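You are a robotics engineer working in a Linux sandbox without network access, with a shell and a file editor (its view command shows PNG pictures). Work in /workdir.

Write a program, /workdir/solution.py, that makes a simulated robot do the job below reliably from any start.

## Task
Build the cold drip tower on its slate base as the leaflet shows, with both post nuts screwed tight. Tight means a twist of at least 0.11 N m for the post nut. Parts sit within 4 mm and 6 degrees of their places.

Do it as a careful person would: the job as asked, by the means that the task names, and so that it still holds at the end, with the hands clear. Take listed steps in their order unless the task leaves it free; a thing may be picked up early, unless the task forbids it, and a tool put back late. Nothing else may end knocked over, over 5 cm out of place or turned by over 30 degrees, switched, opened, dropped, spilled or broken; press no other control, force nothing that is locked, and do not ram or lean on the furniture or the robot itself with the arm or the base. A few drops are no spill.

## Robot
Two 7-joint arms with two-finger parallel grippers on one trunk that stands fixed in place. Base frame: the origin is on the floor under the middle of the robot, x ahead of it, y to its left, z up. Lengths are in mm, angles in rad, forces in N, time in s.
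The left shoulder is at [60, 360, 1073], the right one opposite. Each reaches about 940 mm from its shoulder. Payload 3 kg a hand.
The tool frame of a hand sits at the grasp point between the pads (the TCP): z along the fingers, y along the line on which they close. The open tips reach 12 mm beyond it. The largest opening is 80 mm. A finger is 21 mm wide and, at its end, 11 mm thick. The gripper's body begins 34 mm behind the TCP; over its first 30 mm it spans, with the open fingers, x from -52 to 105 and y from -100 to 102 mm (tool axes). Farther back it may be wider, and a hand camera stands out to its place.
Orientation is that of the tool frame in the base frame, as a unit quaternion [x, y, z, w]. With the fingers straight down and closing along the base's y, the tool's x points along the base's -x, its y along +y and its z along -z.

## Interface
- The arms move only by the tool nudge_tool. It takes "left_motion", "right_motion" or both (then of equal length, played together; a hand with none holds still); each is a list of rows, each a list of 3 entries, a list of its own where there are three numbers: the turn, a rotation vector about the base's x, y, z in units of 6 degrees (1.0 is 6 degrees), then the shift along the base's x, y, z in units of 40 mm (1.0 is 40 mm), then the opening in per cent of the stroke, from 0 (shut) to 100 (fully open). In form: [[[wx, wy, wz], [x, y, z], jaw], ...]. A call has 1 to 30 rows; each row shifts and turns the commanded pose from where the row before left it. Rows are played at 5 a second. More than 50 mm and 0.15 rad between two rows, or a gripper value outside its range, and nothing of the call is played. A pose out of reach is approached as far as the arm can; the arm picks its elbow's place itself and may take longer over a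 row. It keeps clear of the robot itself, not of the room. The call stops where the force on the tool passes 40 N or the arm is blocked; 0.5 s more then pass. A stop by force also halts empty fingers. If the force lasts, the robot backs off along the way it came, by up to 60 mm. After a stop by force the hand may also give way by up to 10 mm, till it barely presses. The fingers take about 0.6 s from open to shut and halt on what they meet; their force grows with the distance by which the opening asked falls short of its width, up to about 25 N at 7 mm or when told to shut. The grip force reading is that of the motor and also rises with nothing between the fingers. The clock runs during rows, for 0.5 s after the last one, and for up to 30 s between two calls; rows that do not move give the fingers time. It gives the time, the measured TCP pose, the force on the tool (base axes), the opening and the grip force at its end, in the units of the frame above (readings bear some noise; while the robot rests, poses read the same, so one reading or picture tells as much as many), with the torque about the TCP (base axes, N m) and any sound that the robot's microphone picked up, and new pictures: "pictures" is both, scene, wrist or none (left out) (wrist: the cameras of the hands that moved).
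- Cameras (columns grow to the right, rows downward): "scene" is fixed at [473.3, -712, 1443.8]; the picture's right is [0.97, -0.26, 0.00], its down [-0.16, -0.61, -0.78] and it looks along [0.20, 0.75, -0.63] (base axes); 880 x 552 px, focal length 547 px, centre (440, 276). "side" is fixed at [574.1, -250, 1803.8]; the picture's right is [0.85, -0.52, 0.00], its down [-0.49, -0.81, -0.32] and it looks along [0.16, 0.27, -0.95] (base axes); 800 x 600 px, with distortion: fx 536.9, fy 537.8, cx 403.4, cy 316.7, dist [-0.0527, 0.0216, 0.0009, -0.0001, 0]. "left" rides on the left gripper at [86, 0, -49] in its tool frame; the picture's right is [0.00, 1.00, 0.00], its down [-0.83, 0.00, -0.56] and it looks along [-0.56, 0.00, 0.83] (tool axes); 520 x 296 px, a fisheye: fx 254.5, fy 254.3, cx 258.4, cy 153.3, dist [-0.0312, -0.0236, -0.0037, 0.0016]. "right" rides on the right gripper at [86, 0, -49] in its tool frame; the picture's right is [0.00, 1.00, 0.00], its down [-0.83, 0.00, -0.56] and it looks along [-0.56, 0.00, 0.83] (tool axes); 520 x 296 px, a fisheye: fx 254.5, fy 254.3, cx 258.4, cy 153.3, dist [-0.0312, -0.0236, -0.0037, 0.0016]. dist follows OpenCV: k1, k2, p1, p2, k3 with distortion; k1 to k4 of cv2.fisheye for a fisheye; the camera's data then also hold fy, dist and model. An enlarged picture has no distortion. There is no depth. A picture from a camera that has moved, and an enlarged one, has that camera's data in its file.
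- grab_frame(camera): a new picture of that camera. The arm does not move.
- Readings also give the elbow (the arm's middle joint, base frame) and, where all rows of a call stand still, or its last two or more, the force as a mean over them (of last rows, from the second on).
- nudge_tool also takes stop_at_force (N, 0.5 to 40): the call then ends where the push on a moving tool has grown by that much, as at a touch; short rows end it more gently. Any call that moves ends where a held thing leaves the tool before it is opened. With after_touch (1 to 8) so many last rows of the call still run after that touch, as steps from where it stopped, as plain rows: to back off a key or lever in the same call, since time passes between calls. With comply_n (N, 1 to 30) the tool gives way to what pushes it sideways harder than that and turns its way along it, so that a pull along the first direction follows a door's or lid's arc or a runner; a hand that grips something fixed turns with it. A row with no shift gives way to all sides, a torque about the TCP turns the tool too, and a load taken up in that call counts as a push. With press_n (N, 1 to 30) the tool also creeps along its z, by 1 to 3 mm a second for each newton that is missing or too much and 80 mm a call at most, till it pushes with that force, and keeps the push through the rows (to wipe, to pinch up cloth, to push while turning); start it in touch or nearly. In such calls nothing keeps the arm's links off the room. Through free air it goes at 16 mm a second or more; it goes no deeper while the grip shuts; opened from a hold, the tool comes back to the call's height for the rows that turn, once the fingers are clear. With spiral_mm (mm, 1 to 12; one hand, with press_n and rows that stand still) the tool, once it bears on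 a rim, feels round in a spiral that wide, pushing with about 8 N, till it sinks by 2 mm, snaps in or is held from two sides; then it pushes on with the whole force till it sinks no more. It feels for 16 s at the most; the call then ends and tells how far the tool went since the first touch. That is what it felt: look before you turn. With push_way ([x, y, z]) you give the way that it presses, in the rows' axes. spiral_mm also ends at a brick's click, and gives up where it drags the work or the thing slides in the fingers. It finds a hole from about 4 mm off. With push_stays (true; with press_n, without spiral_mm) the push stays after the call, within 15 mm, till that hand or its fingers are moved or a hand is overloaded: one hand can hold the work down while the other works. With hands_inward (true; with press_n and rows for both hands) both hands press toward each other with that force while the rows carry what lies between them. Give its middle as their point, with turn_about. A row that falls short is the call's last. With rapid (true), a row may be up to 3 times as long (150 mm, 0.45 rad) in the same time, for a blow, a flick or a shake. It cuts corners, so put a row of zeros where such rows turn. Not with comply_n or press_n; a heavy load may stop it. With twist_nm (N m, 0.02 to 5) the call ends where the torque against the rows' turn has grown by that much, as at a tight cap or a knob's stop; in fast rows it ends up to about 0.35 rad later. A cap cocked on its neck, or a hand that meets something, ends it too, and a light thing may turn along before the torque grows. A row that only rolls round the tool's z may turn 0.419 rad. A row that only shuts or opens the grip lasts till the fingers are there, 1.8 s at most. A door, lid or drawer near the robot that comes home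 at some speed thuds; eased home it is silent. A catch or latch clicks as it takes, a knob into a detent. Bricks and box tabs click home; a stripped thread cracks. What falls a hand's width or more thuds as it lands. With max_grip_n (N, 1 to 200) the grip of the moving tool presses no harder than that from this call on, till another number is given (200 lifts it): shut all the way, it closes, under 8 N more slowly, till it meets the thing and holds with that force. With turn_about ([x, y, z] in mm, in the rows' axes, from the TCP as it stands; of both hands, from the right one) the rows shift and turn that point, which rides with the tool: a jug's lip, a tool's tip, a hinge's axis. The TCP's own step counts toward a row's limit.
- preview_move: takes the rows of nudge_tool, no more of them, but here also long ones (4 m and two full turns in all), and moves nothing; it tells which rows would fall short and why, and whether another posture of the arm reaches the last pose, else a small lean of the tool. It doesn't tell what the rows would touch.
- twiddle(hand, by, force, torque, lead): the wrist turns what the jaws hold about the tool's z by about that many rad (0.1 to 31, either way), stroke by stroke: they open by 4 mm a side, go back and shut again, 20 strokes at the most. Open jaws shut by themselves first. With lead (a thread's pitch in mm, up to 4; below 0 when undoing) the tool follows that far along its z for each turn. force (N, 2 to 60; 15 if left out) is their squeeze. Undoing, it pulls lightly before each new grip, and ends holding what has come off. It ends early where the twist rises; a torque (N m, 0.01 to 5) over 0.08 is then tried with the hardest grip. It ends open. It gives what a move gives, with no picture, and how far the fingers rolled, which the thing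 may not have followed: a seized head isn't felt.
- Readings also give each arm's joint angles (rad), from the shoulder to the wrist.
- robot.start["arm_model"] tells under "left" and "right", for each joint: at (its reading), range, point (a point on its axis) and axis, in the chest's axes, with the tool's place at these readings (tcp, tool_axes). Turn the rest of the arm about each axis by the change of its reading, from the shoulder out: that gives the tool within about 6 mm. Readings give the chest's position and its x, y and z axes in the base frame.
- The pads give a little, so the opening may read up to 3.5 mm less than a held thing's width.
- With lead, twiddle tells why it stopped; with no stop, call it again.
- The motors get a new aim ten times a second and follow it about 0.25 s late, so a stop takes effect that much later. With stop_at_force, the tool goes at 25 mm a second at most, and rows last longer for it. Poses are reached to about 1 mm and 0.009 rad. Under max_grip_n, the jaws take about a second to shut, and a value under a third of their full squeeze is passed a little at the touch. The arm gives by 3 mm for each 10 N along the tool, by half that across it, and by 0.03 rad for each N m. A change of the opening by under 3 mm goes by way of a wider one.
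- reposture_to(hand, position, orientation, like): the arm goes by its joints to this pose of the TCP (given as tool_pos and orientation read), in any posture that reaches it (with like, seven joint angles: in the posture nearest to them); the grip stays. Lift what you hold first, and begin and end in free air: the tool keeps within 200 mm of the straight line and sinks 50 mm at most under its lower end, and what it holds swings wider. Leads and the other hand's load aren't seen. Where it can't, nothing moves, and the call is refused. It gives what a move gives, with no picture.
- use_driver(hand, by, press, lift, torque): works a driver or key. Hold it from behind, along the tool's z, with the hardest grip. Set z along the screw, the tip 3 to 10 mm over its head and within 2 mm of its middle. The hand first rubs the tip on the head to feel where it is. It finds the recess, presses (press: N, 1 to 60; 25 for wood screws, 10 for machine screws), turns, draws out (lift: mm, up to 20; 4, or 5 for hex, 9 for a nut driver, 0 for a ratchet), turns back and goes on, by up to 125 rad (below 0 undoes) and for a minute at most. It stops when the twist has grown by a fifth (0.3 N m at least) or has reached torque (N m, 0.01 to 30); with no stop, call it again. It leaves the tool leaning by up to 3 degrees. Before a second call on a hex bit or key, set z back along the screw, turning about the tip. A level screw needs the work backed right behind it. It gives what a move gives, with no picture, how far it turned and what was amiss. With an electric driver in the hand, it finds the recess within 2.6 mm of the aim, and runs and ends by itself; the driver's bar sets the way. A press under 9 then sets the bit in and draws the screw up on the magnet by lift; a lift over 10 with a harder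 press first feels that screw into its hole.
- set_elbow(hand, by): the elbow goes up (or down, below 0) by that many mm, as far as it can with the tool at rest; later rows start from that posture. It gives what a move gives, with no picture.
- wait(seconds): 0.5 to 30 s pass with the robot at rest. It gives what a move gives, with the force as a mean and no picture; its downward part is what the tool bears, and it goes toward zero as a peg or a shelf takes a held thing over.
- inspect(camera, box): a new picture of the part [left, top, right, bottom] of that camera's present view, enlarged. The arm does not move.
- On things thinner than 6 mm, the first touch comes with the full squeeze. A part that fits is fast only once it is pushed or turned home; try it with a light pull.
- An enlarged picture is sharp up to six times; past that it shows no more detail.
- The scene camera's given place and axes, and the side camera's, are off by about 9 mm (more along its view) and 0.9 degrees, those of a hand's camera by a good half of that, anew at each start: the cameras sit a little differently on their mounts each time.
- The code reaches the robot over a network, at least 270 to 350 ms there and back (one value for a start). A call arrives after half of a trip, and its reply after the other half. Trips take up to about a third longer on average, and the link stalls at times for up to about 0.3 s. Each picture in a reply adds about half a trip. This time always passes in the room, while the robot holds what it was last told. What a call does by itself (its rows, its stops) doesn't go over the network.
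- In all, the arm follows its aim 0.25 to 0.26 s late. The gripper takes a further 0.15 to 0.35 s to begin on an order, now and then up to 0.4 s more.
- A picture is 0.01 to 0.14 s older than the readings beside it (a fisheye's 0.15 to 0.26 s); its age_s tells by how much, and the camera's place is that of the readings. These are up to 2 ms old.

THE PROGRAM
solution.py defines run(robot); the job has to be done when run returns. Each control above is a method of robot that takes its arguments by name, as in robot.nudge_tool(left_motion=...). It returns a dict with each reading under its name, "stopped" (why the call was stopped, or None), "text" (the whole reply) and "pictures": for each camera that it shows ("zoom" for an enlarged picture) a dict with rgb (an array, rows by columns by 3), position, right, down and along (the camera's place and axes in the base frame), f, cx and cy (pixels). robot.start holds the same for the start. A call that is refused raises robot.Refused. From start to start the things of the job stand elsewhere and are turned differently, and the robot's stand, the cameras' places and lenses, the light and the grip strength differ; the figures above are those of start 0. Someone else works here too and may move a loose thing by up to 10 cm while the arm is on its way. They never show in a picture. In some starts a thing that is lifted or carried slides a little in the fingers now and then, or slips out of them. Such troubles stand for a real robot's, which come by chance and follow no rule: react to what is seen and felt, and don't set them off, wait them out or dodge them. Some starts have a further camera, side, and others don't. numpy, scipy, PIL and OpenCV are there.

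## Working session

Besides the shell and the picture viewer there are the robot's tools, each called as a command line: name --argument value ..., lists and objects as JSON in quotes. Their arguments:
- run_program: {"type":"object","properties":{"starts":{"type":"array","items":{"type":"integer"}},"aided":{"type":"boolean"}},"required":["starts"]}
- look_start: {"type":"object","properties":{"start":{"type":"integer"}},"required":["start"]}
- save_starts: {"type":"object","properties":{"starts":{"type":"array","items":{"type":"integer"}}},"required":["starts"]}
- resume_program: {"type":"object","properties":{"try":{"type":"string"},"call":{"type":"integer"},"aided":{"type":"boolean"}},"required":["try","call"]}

Start 0 reads:
clock: 0.0
left_tool_pos: [626.7, 272.6, 1019.4]
left_orientation: [0.0, 1.0, 0.0, 0.0]
left_wrist_force: [0.3, 0.3, 0.8]
left_moment: [0.02, -0.02, 0.0]
left_finger_gap: 80.3
left_grip_force: 0.0
left_joint angles: [0.084, 0.129, 0.072, 2.044, -0.01, 0.969, 0.161]
left_elbow: [181.9, 345.0, 1375.2]
right_tool_pos: [480.9, -200.3, 1065.9]
right_orientation: [0.0, 1.0, 0.0, 0.0]
right_wrist_force: [0.2, 0.5, -0.3]
right_moment: [-0.01, -0.02, -0.01]
right_finger_gap: 80.2
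right_grip_force: 0.1
right_joint angles: [0.19, -0.288, 0.162, 2.395, 0.054, 1.031, 0.319]
right_elbow: [45.1, -350.7, 1398.8]
chest position: [-0.0, -0.0, 1073.0]
chest axes: [[1.0, 0.0, 0.0], [0.0, 1.0, 0.0], [0.0, 0.0, 1.0]]
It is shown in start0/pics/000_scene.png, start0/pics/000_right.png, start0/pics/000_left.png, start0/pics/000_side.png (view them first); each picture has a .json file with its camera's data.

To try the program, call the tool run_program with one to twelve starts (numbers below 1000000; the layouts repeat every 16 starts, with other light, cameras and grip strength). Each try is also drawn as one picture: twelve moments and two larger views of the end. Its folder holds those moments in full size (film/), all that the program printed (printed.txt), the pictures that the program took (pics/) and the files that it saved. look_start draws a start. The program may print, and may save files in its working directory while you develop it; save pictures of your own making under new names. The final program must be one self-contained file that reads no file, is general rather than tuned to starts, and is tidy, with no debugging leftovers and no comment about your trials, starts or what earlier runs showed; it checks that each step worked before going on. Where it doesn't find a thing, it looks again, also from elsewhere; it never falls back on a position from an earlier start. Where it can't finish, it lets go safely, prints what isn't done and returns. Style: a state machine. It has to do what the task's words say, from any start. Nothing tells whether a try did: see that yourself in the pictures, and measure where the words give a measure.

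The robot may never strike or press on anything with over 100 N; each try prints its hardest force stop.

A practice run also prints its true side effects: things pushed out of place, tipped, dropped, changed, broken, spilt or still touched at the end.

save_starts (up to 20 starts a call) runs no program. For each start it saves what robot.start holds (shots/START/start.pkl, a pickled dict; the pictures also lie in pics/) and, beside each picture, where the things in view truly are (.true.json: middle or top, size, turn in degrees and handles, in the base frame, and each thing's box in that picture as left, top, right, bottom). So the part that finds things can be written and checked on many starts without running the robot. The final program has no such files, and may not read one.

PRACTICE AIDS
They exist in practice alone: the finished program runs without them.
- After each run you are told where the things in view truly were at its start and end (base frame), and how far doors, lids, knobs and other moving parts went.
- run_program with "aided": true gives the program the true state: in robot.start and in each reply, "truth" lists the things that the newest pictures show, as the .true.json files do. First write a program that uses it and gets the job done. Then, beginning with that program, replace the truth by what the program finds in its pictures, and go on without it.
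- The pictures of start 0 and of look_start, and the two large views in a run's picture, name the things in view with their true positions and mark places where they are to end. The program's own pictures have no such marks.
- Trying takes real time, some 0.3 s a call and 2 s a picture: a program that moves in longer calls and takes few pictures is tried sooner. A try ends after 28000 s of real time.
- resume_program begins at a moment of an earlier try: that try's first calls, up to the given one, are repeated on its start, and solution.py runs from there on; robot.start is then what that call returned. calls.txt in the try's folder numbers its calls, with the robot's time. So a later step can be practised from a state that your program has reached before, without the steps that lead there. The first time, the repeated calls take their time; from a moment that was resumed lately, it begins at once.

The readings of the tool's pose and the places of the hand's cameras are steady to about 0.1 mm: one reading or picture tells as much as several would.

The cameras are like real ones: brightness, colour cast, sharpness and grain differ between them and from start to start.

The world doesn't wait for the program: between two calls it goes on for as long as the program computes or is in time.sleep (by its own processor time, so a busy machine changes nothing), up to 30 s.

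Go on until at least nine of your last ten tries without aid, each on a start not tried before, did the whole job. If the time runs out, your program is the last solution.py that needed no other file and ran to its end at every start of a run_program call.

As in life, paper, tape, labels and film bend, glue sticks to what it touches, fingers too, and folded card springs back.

```bash
cd /workdir && ls -laR . | head -60 && cat start0/pics/*.json && nproc && free -g && python3 --version
```

```text
.:
total 16
drwxr-xr-x  4 agent agent 4096 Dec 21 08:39 .
drwxr-xr-x 22 root  root  4096 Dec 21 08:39 ..
drwxr-xr-x  2 agent agent 4096 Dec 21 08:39 pics
drwxr-xr-x  3 agent agent 4096 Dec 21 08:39 start0

./pics:
total 8
drwxr-xr-x 2 agent agent 4096 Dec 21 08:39 .
drwxr-xr-x 4 agent agent 4096 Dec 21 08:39 ..

./start0:
total 12
drwxr-xr-x 3 agent agent 4096 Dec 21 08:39 .
drwxr-xr-x 4 agent agent 4096 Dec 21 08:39 ..
drwxr-xr-x 2 agent agent 4096 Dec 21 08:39 pics

./start0/pics:
total 1720
drwxr-xr-x 2 agent agent   4096 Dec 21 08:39 .
drwxr-xr-x 3 agent agent   4096 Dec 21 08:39 ..
-rw-r--r-- 1 agent agent    270 Jan  1  1970 000_left.json
-rw-r--r-- 1 agent agent 228859 Jan  1  1970 000_left.png
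-rw-r--r-- 1 agent agent    272 Jan  1  1970 000_right.json
-rw-r--r-- 1 agent agent 205775 Jan  1  1970 000_right.png
-rw-r--r-- 1 agent agent    196 Jan  1  1970 000_scene.json
-rw-r--r-- 1 agent agent 650717 Jan  1  1970 000_scene.png
-rw-r--r-- 1 agent agent    275 Jan  1  1970 000_side.json
-rw-r--r-- 1 agent agent 646188 Jan  1  1970 000_side.png
{"position": [540.9, 272.0, 1069.5], "right": [0.0012, 1.0, -0.0018], "down": [0.8279, -0.0, 0.5608], "along": [0.5608, -0.0021, -0.8279], "f": 254.5, "cx": 258.4, "cy": 153.3, "fy": 254.3, "dist": [-0.0312, -0.0236, -0.0037, 0.0016], "model": "fisheye", "age_s": 0.188}{"position": [395.4, -200.8, 1115.3], "right": [0.0013, 1.0, -0.002], "down": [0.8281, 0.0001, 0.5606], "along": [0.5606, -0.0023, -0.8281], "f": 254.5, "cx": 258.4, "cy": 153.3, "fy": 254.3, "dist": [-0.0312, -0.0236, -0.0037, 0.0016], "model": "fisheye", "age_s": 0.197}{"position": [473.3, -712.0, 1443.8], "right": [0.9665, -0.2568, 0.0], "down": [-0.1615, -0.6077, -0.7776], "along": [0.1997, 0.7515, -0.6288], "f": 547.1, "cx": 440.0, "cy": 276.0, "age_s": 0.04}{"position": [574.1, -250.0, 1803.8], "right": [0.8539, -0.5204, 0.0], "down": [-0.4938, -0.8103, -0.3156], "along": [0.1642, 0.2695, -0.9489], "f": 536.9, "cx": 403.4, "cy": 316.7, "fy": 537.8, "dist": [-0.0527, 0.0216, 0.0009, -0.0001, 0], "model": "radial", "age_s": 0.07}2
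               total        used        free      shared  buff/cache   available
Mem:               3           0           3           0           0           3
Swap:              0           0           0
Python 3.13.15
```

View /workdir/start0/pics/000_scene.png

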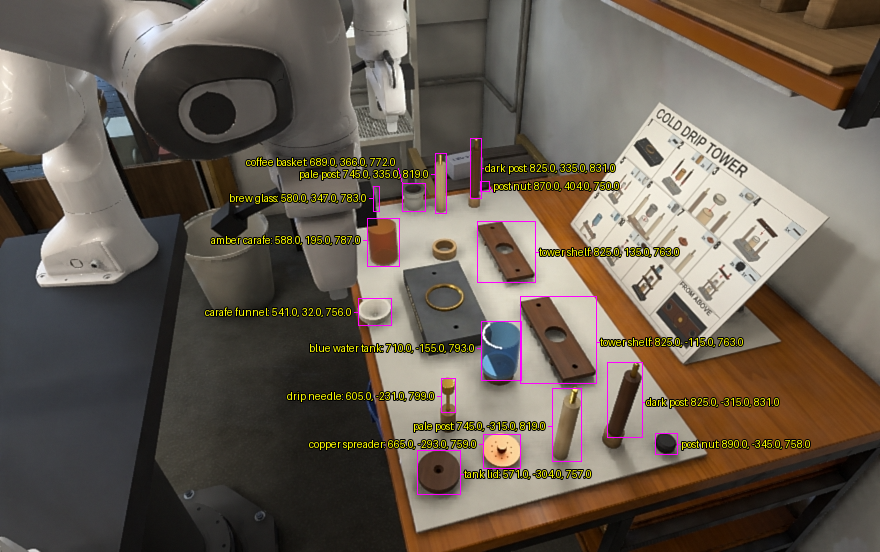

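View /workdir/start0/pics/000_side.png

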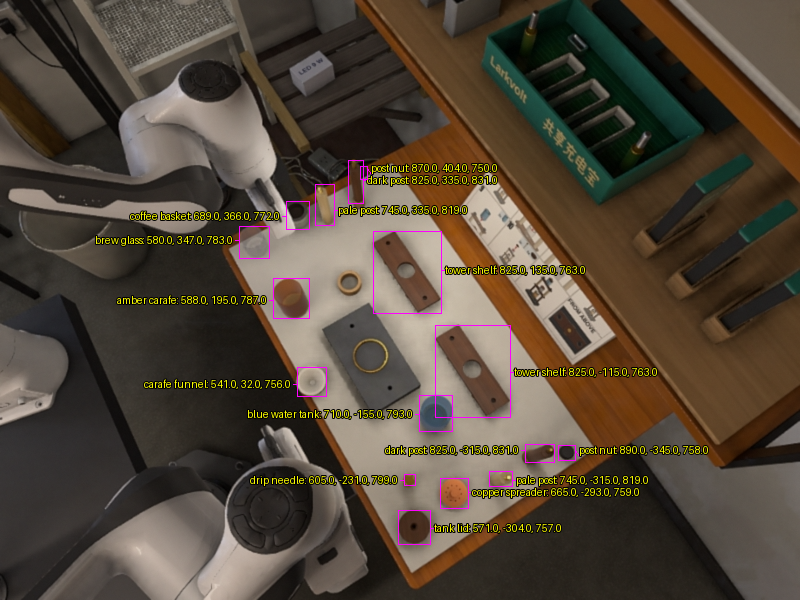

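View /workdir/start0/pics/000_left.png

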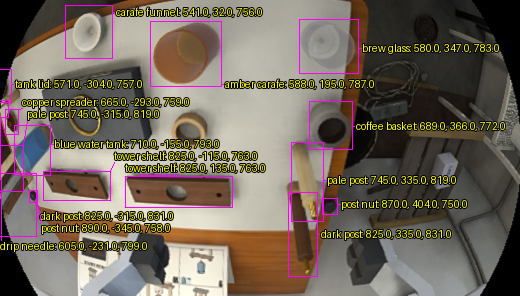

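View /workdir/start0/pics/000_right.png

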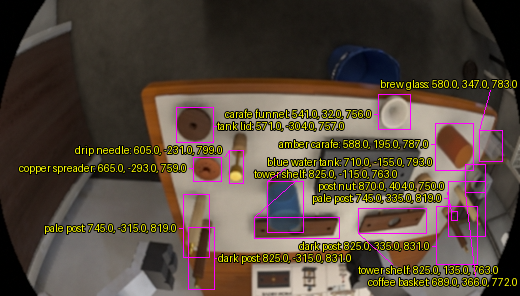

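save_starts --starts '[0,1,2,3,4,5,6,7,8,9,10,11,12,13,14,15]'

```text
shots/0: start.pkl, pics/000_scene.true.json, pics/000_right.true.json, pics/000_left.true.json, pics/000_side.true.json
shots/1: start.pkl, pics/000_scene.true.json, pics/000_right.true.json, pics/000_left.true.json, pics/000_side.true.json
shots/2: start.pkl, pics/000_scene.true.json, pics/000_right.true.json, pics/000_left.true.json, pics/000_side.true.json
shots/3: start.pkl, pics/000_scene.true.json, pics/000_right.true.json, pics/000_left.true.json, pics/000_side.true.json
shots/4: start.pkl, pics/000_scene.true.json, pics/000_right.true.json, pics/000_left.true.json, pics/000_side.true.json
shots/5: start.pkl, pics/000_scene.true.json, pics/000_right.true.json, pics/000_left.true.json, pics/000_side.true.json
shots/6: start.pkl, pics/000_scene.true.json, pics/000_right.true.json, pics/000_left.true.json, pics/000_side.true.json
shots/7: start.pkl, pics/000_scene.true.json, pics/000_right.true.json, pics/000_left.true.json, pics/000_side.true.json
shots/8: start.pkl, pics/000_scene.true.json, pics/000_right.true.json, pics/000_left.true.json, pics/000_side.true.json
shots/9: start.pkl, pics/000_scene.true.json, pics/000_right.true.json, pics/000_left.true.json, pics/000_side.true.json
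shots/10: start.pkl, pics/000_scene.true.json, pics/000_right.true.json, pics/000_left.true.json, pics/000_side.true.json
shots/11: start.pkl, pics/000_scene.true.json, pics/000_right.true.json, pics/000_left.true.json, pics/000_side.true.json
shots/12: start.pkl, pics/000_scene.true.json, pics/000_right.true.json, pics/000_left.true.json, pics/000_side.true.json
shots/13: start.pkl, pics/000_scene.true.json, pics/000_right.true.json, pics/000_left.true.json, pics/000_side.true.json
shots/14: start.pkl, pics/000_scene.true.json, pics/000_right.true.json, pics/000_left.true.json, pics/000_side.true.json
shots/15: start.pkl, pics/000_scene.true.json, pics/000_right.true.json, pics/000_left.true.json, pics/000_side.true.json
```

```bash
cd /workdir && cat > solution.py <<'EOF'
import numpy as np
from PIL import Image
def run(robot):
    print({k:v for k,v in robot.start.items() if k not in ('pictures',)})
    for i,b in enumerate([[560,90,840,370],[620,90,770,230],[560,170,710,310],[690,160,840,300],[610,230,760,370],[390,220,530,350],[400,350,560,500],[540,340,700,470],[360,130,500,270]]):
        r=robot.inspect(camera='scene',box=b)
        z=r['pictures']['zoom']
        print(z['rgb'].shape,{k:v for k,v in z.items() if k!='rgb'})
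        Image.fromarray(z['rgb']).save('z%d.png'%i)
    print(r['text'])
EOF
```

```text
(no output)
```

run_program --starts '[0]' --aided true

```text
start 0: the program ran to its end; ended at 8 s after 9 calls; force stops 0; side effects: none; picture: runs/002_start0/film.png
truly, at the start (base frame, mm): dark post middle [825.0, 335.0, 831.0], turned -90.0 degrees; pale post middle [745.0, 335.0, 819.0], turned -90.0 degrees; tower shelf middle [825.0, 135.0, 763.0], turned -90.0 degrees; dark post middle [825.0, -315.0, 831.0], turned -90.0 degrees; pale post middle [745.0, -315.0, 819.0], turned -90.0 degrees; tower shelf middle [825.0, -115.0, 763.0], turned -90.0 degrees; amber carafe middle [588.0, 195.0, 787.0], turned 41.0 degrees; carafe funnel middle [541.0, 32.0, 756.0], turned 147.0 degrees; brew glass middle [580.0, 347.0, 783.0], turned -55.0 degrees; coffee basket middle [689.0, 366.0, 772.0], turned 171.0 degrees; copper spreader middle [665.0, -293.0, 759.0], turned 70.0 degrees; blue water tank middle [710.0, -155.0, 793.0], turned -90.0 degrees; tank lid middle [571.0, -304.0, 757.0], turned 64.0 degrees; drip needle middle [605.0, -231.0, 799.0], turned -90.0 degrees; post nut middle [870.0, 404.0, 750.0], turned 98.0 degrees; post nut middle [890.0, -345.0, 758.0], turned 50.0 degrees
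truly, at the end (base frame, mm): dark post middle [825.0, 335.0, 831.0], turned -90.0 degrees; pale post middle [745.0, 335.0, 819.0], turned -90.0 degrees; tower shelf middle [825.0, 135.0, 763.0], turned -90.0 degrees; dark post middle [825.0, -315.0, 831.0], turned -90.0 degrees; pale post middle [745.0, -315.0, 819.0], turned -90.0 degrees; tower shelf middle [825.0, -115.0, 763.0], turned -90.0 degrees; amber carafe middle [588.0, 195.0, 787.0], turned 41.0 degrees; carafe funnel middle [541.0, 32.0, 756.0], turned 147.0 degrees; brew glass middle [580.0, 347.0, 783.0], turned -55.0 degrees; coffee basket middle [689.0, 366.0, 772.0], turned 171.0 degrees; copper spreader middle [665.0, -293.0, 759.0], turned 70.0 degrees; blue water tank middle [710.0, -155.0, 793.0], turned -90.0 degrees; tank lid middle [571.0, -304.0, 757.0], turned 64.0 degrees; drip needle middle [605.0, -231.0, 799.0], turned -90.0 degrees; post nut middle [870.0, 404.0, 750.0], turned 98.0 degrees; post nut middle [890.0, -345.0, 758.0], turned 50.0 degrees
-0.0001, -0.0001, -1.0]], 'slides': [False, False, False, False, False, False, False], 'tcp': [481.1, -200.5, -7.2], 'tool_axes': [[-1.0, 0.0001, 0.0001], [0.0001, 1.0, -0.0001], [-0.0001, -0.0001, -1.0]]}}}
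(552, 880, 3) {'position': array([ 473.3, -712. , 1443.8]), 'right': array([ 0.9665, -0.2568,  0.    ]), 'down': array([-0.1615, -0.6077, -0.7776]), 'along': array([ 0.1997,  0.7515, -0.6288]), 'f': 1078.7, 'cx': 12.6, 'cy': 366.7, 'age_s': 0.05}
(552, 880, 3) {'position': array([ 473.3, -712. , 1443.8]), 'right': array([ 0.9665, -0.2568,  0.    ]), 'down': array([-0.1615, -0.6077, -0.7776]), 'along': array([ 0.1997,  0.7515, -0.6288]), 'f': 2157.3, 'cx': -565.4, 'cy': 733.4, 'age_s': 0.093}
(552, 880, 3) {'position': array([ 473.3, -712. , 1443.8]), 'right': array([ 0.9665, -0.2568,  0.    ]), 'down': array([-0.1615, -0.6077, -0.7776]), 'along': array([ 0.1997,  0.7515, -0.6288]), 'f': 2157.3, 'cx': -328.9, 'cy': 417.9, 'age_s': 0.032}
(552, 880, 3) {'position': array([ 473.3, -712. , 1443.8]), 'right': array([ 0.9665, -0.2568,  0.    ]), 'down': array([-0.1615, -0.6077, -0.7776]), 'along': array([ 0.1997,  0.7515, -0.6288]), 'f': 2157.3, 'cx': -841.4, 'cy': 457.4, 'age_s': 0.058}
(552, 880, 3) {'position': array([ 473.3, -712. , 1443.8]), 'right': array([ 0.9665, -0.2568,  0.    ]), 'down': array([-0.1615, -0.6077, -0.7776]), 'along': array([ 0.1997,  0.7515, -0.6288]), 'f': 2157.3, 'cx': -526.0, 'cy': 181.4, 'age_s': 0.078}
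(552, 880, 3) {'position': array([ 473.3, -712. , 1443.8]), 'right': array([ 0.9665, -0.2568,  0.    ]), 'down': array([-0.1615, -0.6077, -0.7776]), 'along': array([ 0.1997,  0.7515, -0.6288]), 'f': 2323.3, 'cx': 355.1, 'cy': 237.8, 'age_s': 0.057}
(552, 880, 3) {'position': array([ 473.3, -712. , 1443.8]), 'right': array([ 0.9665, -0.2568,  0.    ]), 'down': array([-0.1615, -0.6077, -0.7776]), 'along': array([ 0.1997,  0.7515, -0.6288]), 'f': 2013.5, 'cx': 292.8, 'cy': -272.3, 'age_s': 0.049}
(552, 880, 3) {'position': array([ 473.3, -712. , 1443.8]), 'right': array([ 0.9665, -0.2568,  0.    ]), 'down': array([-0.1615, -0.6077, -0.7776]), 'along': array([ 0.1997,  0.7515, -0.6288]), 'f': 2323.3, 'cx': -324.3, 'cy': -271.8, 'age_s': 0.035}
(552, 880, 3) {'position': array([ 473.3, -712. , 1443.8]), 'right': array([ 0.9665, -0.2568,  0.    ]), 'down': array([-0.1615, -0.6077, -0.7776]), 'along': array([ 0.1997,  0.7515, -0.6288]), 'f': 2157.3, 'cx': 479.4, 'cy': 575.7, 'age_s': 0.091}
3.94 times; it has an f, cx and cy of its own
```

```bash
cd /workdir && ls -R runs | head -60; cat runs/002_start0/printed.txt | head -c 9000; echo; cat shots/0/pics/000_scene.true.json
```

```text
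runs:
002_start0

runs/002_start0:
calls.txt
film
film.png
pics
printed.txt
solution.py
z0.png
z1.png
z2.png
z3.png
z4.png
z5.png
z6.png
z7.png
z8.png

runs/002_start0/film:
00_0s.png
01_0s.png
02_0s.png
03_6s.png
04_6s.png
05_6s.png
06_6s.png
07_6s.png
08_6s.png
09_8s.png
10_8s.png
11_8s.png

runs/002_start0/pics:
000_left.json
000_left.png
000_right.json
000_right.png
000_scene.json
000_scene.png
000_side.json
000_side.png
001_zoom.json
001_zoom.png
002_zoom.json
002_zoom.png
003_zoom.json
003_zoom.png
004_zoom.json
004_zoom.png
005_zoom.json
005_zoom.png
006_zoom.json
006_zoom.png
007_zoom.json
007_zoom.png
009_zoom.json
009_zoom.png
010_zoom.json
{'stopped': None, 'text': 'clock: 0.0\nleft_tool_pos: [626.7, 272.6, 1019.4]\nleft_orientation: [0.0, 1.0, 0.0, 0.0]\nleft_wrist_force: [0.3, 0.3, 0.8]\nleft_moment: [0.02, -0.02, 0.0]\nleft_finger_gap: 80.3\nleft_grip_force: 0.0\nleft_joint angles: [0.084, 0.129, 0.072, 2.044, -0.01, 0.969, 0.161]\nleft_elbow: [181.9, 345.0, 1375.2]\nright_tool_pos: [480.9, -200.3, 1065.9]\nright_orientation: [0.0, 1.0, 0.0, 0.0]\nright_wrist_force: [0.2, 0.5, -0.3]\nright_moment: [-0.01, -0.02, -0.01]\nright_finger_gap: 80.2\nright_grip_force: 0.1\nright_joint angles: [0.19, -0.288, 0.162, 2.395, 0.054, 1.031, 0.319]\nright_elbow: [45.1, -350.7, 1398.8]\nchest position: [-0.0, -0.0, 1073.0]\nchest axes: [[1.0, 0.0, 0.0], [0.0, 1.0, 0.0], [0.0, 0.0, 1.0]]', 'clock': 0.0, 'left_tool_pos': [626.7, 272.6, 1019.4], 'left_orientation': [0.0, 1.0, 0.0, 0.0], 'left_wrist_force': [0.3, 0.3, 0.8], 'left_moment': [0.02, -0.02, 0.0], 'left_finger_gap': 80.3, 'left_grip_force': 0.0, 'left_joint angles': [0.084, 0.129, 0.072, 2.044, -0.01, 0.969, 0.161], 'left_elbow': [181.9, 345.0, 1375.2], 'right_tool_pos': [480.9, -200.3, 1065.9], 'right_orientation':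 [0.0, 1.0, 0.0, 0.0], 'right_wrist_force': [0.2, 0.5, -0.3], 'right_moment': [-0.01, -0.02, -0.01], 'right_finger_gap': 80.2, 'right_grip_force': 0.1, 'right_joint angles': [0.19, -0.288, 0.162, 2.395, 0.054, 1.031, 0.319], 'right_elbow': [45.1, -350.7, 1398.8], 'chest position': [-0.0, -0.0, 1073.0], 'chest axes': [[1.0, 0.0, 0.0], [0.0, 1.0, 0.0], [0.0, 0.0, 1.0]], 'truth': [{'name': 'dark post', 'centre': [825.0, 335.0, 831.0], 'size': [22.0, 22.0, 166.0], 'yaw': -90.0, 'tilt': 0, 'foot_top_z': [748.0, 914.0]}, {'name': 'pale post', 'centre': [745.0, 335.0, 819.0], 'size': [22.0, 22.0, 142.0], 'yaw': -90.0, 'tilt': 0, 'foot_top_z': [748.0, 890.0]}, {'name': 'tower shelf', 'centre': [825.0, 135.0, 763.0], 'size': [184.0, 56.0, 10.0], 'yaw': -90.0, 'tilt': 0, 'foot_top_z': [758.0, 768.0]}, {'name': 'dark post', 'centre': [825.0, -315.0, 831.0], 'size': [22.0, 22.0, 166.0], 'yaw': -90.0, 'tilt': 0, 'foot_top_z': [748.0, 914.0]}, {'name': 'pale post', 'centre': [745.0, -315.0, 819.0], 'size': [22.0, 22.0, 142.0], 'yaw': -90.0, 'tilt': 0, 'foot_top_z': [748.0, 890.0]}, {'name': 'tower shelf', 'centre': [825.0, -115.0, 763.0], 'size': [184.0, 56.0, 10.0], 'yaw': -90.0, 'tilt': 0, 'foot_top_z': [758.0, 768.0]}, {'name': 'amber carafe', 'centre': [588.0, 195.0, 787.0], 'size': [58.0, 58.0, 78.0], 'yaw': 41.0, 'tilt': 0, 'foot_top_z': [748.0, 826.0]}, {'name': 'carafe funnel', 'centre': [541.0, 32.0, 756.0], 'size': [58.0, 58.0, 17.0], 'yaw': 147.0, 'tilt': 0, 'foot_top_z': [748.0, 765.0]}, {'name': 'brew glass', 'centre': [580.0, 347.0, 783.0], 'size': [50.0, 49.0, 70.0], 'yaw': -55.0, 'tilt': 0, 'foot_top_z': [748.0, 818.0]}, {'name': 'coffee basket', 'centre': [689.0, 366.0, 772.0], 'size': [52.0, 52.0, 48.0], 'yaw': 171.0, 'tilt': 0, 'foot_top_z': [748.0, 796.0]}, {'name':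 'copper spreader', 'centre': [665.0, -293.0, 759.0], 'size': [52.0, 52.0, 22.0], 'yaw': 70.0, 'tilt': 0, 'foot_top_z': [748.0, 770.0]}, {'name': 'blue water tank', 'centre': [710.0, -155.0, 793.0], 'size': [58.0, 57.0, 90.0], 'yaw': -90.0, 'tilt': 0, 'foot_top_z': [748.0, 838.0]}, {'name': 'tank lid', 'centre': [571.0, -304.0, 757.0], 'size': [58.0, 58.0, 18.0], 'yaw': 64.0, 'tilt': 0, 'foot_top_z': [748.0, 766.0]}, {'name': 'drip needle', 'centre': [605.0, -231.0, 799.0], 'size': [18.0, 18.0, 102.0], 'yaw': -90.0, 'tilt': 1, 'foot_top_z': [748.0, 850.0]}, {'name': 'post nut', 'centre': [870.0, 404.0, 750.0], 'size': [27.0, 27.0, 20.0], 'yaw': 98.0, 'tilt': 0, 'foot_top_z': [740.0, 760.0]}, {'name': 'post nut', 'centre': [890.0, -345.0, 758.0], 'size': [27.0, 27.0, 20.0], 'yaw': 50.0, 'tilt': 0, 'foot_top_z': [748.0, 768.0]}], 'arm_model': {'left': {'at': [0.08325, 0.12881, 0.07173, 2.04378, -0.01117, 0.96936, 0.16074], 'range': [[-2.86234, 2.86234], [-1.72788, 1.72788], [-2.86234, 2.86234], [0.10472, 3.03687], [-2.86234, 2.86234], [-0.57596, 3.12414], [-3.64774, 2.07694]], 'point': [[60.0, 360.0, 0.0], [60.0, 360.0, 0.0], [100.4, 356.6, 313.4], [181.3, 343.9, 302.8], [540.0, 286.7, 153.5], [540.0, 286.7, 153.5], [626.9, 272.6, 46.5]], 'axis': [[0.0, 0.0, -1.0], [0.0831, 0.9965, 0.0], [-0.128, 0.0107, -0.9917], [0.1538, 0.9881, -0.0092], [-0.8139, 0.132, 0.5659], [0.16, 0.9871, -0.0001], [0.0, 0.0001, 1.0]], 'slides': [False, False, False, False, False, False, False], 'tcp': [626.9, 272.6, -53.5], 'tool_axes': [[-1.0, -0.0001, 0.0], [-0.0001, 1.0, -0.0001], [0.0, -0.0001, -1.0]]}, 'right': {'at': [0.19042, -0.28833, 0.16301, 2.39494, 0.05376, 1.03219, 0.3194], 'range': [[-2.86234, 2.86234], [-1.72788, 1.72788], [-2.86234, 2.86234], [0.10472, 3.03687], [-2.86234, 2.86234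], [-0.57596, 3.12414], [-3.64774, 2.07694]], 'point': [[60.0, -360.0, 0.0], [60.0, -360.0, 0.0], [-28.2, -377.0, 303.0], [45.8, -349.1, 326.1], [397.5, -228.1, 199.8], [397.5, -228.1, 199.8], [481.1, -200.5, 92.8]], 'axis': [[0.0, 0.0, 1.0], [-0.1893, 0.9819, 0.0], [-0.2793, -0.0538, 0.9587], [-0.3396, 0.9394, -0.0462], [0.815, 0.2694, -0.5131], [-0.3139, 0.9495, 0.0], [-0.0001, -0.0001, -1.0]], 'slides': [False, False, False, False, False, False, False], 'tcp': [481.1, -200.5, -7.2], 'tool_axes': [[-1.0, 0.0001, 0.0001], [0.0001, 1.0, -0.0001], [-0.0001, -0.0001, -1.0]]}}}
(552, 880, 3) {'position': array([ 473.3, -712. , 1443.8]), 'right': array([ 0.9665, -0.2568,  0.    ]), 'down': array([-0.1615, -0.6077, -0.7776]), 'along': array([ 0.1997,  0.7515, -0.6288]), 'f': 1078.7, 'cx': 12.6, 'cy': 366.7, 'age_s': 0.05}
(552, 880, 3) {'position': array([ 473.3, -712. , 1443.8]), 'right': array([ 0.9665, -0.2568,  0.    ]), 'down': array([-0.1615, -0.6077, -0.7776]), 'along': array([ 0.1997,  0.7515, -0.6288]), 'f': 2157.3, 'cx': -565.4, 'cy': 733.4, 'age_s': 0.093}
(552, 880, 3) {'position': array([ 473.3, -712. , 1443.8]), 'right': array([ 0.9665, -0.2568,  0.    ]), 'down': array([-0.1615, -0.6077, -0.7776]), 'along': array([ 0.1997,  0.7515, -0.6288]), 'f': 2157.3, 'cx': -328.9, 'cy': 417.9, 'age_s': 0.032}
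(552, 880, 3) {'position': array([ 473.3, -712. , 1443.8]), 'right': array([ 0.9665, -0.2568,  0.    ]), 'down': array([-0.1615, -0.6077, -0.7776]), 'along': array([ 0.1997,  0.7515, -0.6288]), 'f': 2157.3, 'cx': -841.4, 'cy': 457.4, 'age_s': 0.058}
(552, 880, 3) {'position': array([ 473.3, -712. , 1443.8]), 'right': array([ 0.9665, -0.2568,  0.    ]), 'down': array([-0.1615, -0.6077, -0.7776]), 'along': array([ 0.1997,  0.7515, -0.6288]), 'f': 2157.3, 'cx': -526.0, 'cy': 181.4, 'age_s': 0.078}
(552, 880, 3) {'position': array([ 473.3, -712. , 1443.8]), 'right': array([ 0.9665, -0.2568,  0.    ]), 'down': array([-0.1615, -0.6077, -0.7776]), 'along': array([ 0.1997,  0.7515, -0.6288]), 'f': 2323.3, 'cx': 355.1, 'cy': 237.8, 'age_s': 0.057}
(552, 880, 3) {'position': array([ 473.3, -712. , 1443.8]), 'right': array([ 0.9665, -0.2568,  0.    ]), 'down': array([-0.1615, -0.6077, -0.7776]), 'along': array([ 0.1997,  0.7515, -0.6288]), 'f': 2013.5, 'cx': 292.8, 'cy': -272.3, 'age_s': 0.049}
(552, 880, 3) {'position': array([ 473.3, -712. , 1443.8]), 'right': array([ 0.9665, -0.2568,  0.    ]), 'down': array([-0.1615, -0.6077, -0.7776]), 'along': array([ 0.1997,  0.7515, -0.6288]), 'f': 2323.3, 'cx': -324.3, 'cy': -271.8, 'age_s': 0.035}
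(552, 880, 3) {'position': array([ 473.3, -712. , 1443.8]), 'right': array([ 0.9665, -0.2568,  0.    ]), 'down': array([-0.1615, -0.6077, -0.7776]), 'along': array([ 0.1997,  0.7515, -0.6288]), 'f': 2157.3, 'cx': 479.4, 'cy': 575.7, 'age_s': 0.091}
3.94 times; it has an f, cx and cy of its own

{"time_s": 0.0, "things": [{"name": "dark post", "centre": [825.0, 335.0, 831.0], "size": [22.0, 22.0, 166.0], "yaw": -90.0, "tilt": 0, "foot_top_z": [748.0, 914.0], "box": [470, 138, 481, 198]}, {"name": "pale post", "centre": [745.0, 335.0, 819.0], "size": [22.0, 22.0, 142.0], "yaw": -90.0, "tilt": 0, "foot_top_z": [748.0, 890.0], "box": [435, 153, 446, 213]}, {"name": "tower shelf", "centre": [825.0, 135.0, 763.0], "size": [184.0, 56.0, 10.0], "yaw": -90.0, "tilt": 0, "foot_top_z": [758.0, 768.0], "box": [477, 221, 535, 282]}, {"name": "dark post", "centre": [825.0, -315.0, 831.0], "size": [22.0, 22.0, 166.0], "yaw": -90.0, "tilt": 0, "foot_top_z": [748.0, 914.0], "box": [607, 362, 642, 437]}, {"name": "pale post", "centre": [745.0, -315.0, 819.0], "size": [22.0, 22.0, 142.0], "yaw": -90.0, "tilt": 0, "foot_top_z": [748.0, 890.0], "box": [552, 388, 581, 461]}, {"name": "tower shelf", "centre": [825.0, -115.0, 763.0], "size": [184.0, 56.0, 10.0], "yaw": -90.0, "tilt": 0, "foot_top_z": [758.0, 768.0], "box": [520, 296, 596, 383]}, {"name": "amber carafe", "centre": [588.0, 195.0, 787.0], "size": [58.0, 58.0, 78.0], "yaw": 41.0, "tilt": 0, "foot_top_z": [748.0, 826.0], "box": [367, 218, 399, 266]}, {"name": "carafe funnel", "centre": [541.0, 32.0, 756.0], "size": [58.0, 58.0, 17.0], "yaw": 147.0, "tilt": 0, "foot_top_z": [748.0, 765.0], "box": [358, 298, 391, 325]}, {"name": "brew glass", "centre": [580.0, 347.0, 783.0], "size": [50.0, 49.0, 70.0], "yaw": -55.0, "tilt": 0, "foot_top_z":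 [748.0, 818.0], "box": [373, 186, 379, 211]}, {"name": "coffee basket", "centre": [689.0, 366.0, 772.0], "size": [52.0, 52.0, 48.0], "yaw": 171.0, "tilt": 0, "foot_top_z": [748.0, 796.0], "box": [402, 183, 425, 211]}, {"name": "copper spreader", "centre": [665.0, -293.0, 759.0], "size": [52.0, 52.0, 22.0], "yaw": 70.0, "tilt": 0, "foot_top_z": [748.0, 770.0], "box": [483, 434, 520, 468]}, {"name": "blue water tank", "centre": [710.0, -155.0, 793.0], "size": [58.0, 57.0, 90.0], "yaw": -90.0, "tilt": 0, "foot_top_z": [748.0, 838.0], "box": [481, 321, 521, 380]}, {"name": "tank lid", "centre": [571.0, -304.0, 757.0], "size": [58.0, 58.0, 18.0], "yaw": 64.0, "tilt": 0, "foot_top_z": [748.0, 766.0], "box": [417, 450, 460, 494]}, {"name": "drip needle", "centre": [605.0, -231.0, 799.0], "size": [18.0, 18.0, 102.0], "yaw": -90.0, "tilt": 1, "foot_top_z": [748.0, 850.0], "box": [441, 378, 455, 412]}, {"name": "post nut", "centre": [870.0, 404.0, 750.0], "size": [27.0, 27.0, 20.0], "yaw": 98.0, "tilt": 0, "foot_top_z": [740.0, 760.0], "box": [480, 181, 489, 191]}, {"name": "post nut", "centre": [890.0, -345.0, 758.0], "size": [27.0, 27.0, 20.0], "yaw": 50.0, "tilt": 0, "foot_top_z": [748.0, 768.0], "box": [655, 433, 677, 454]}]}
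```

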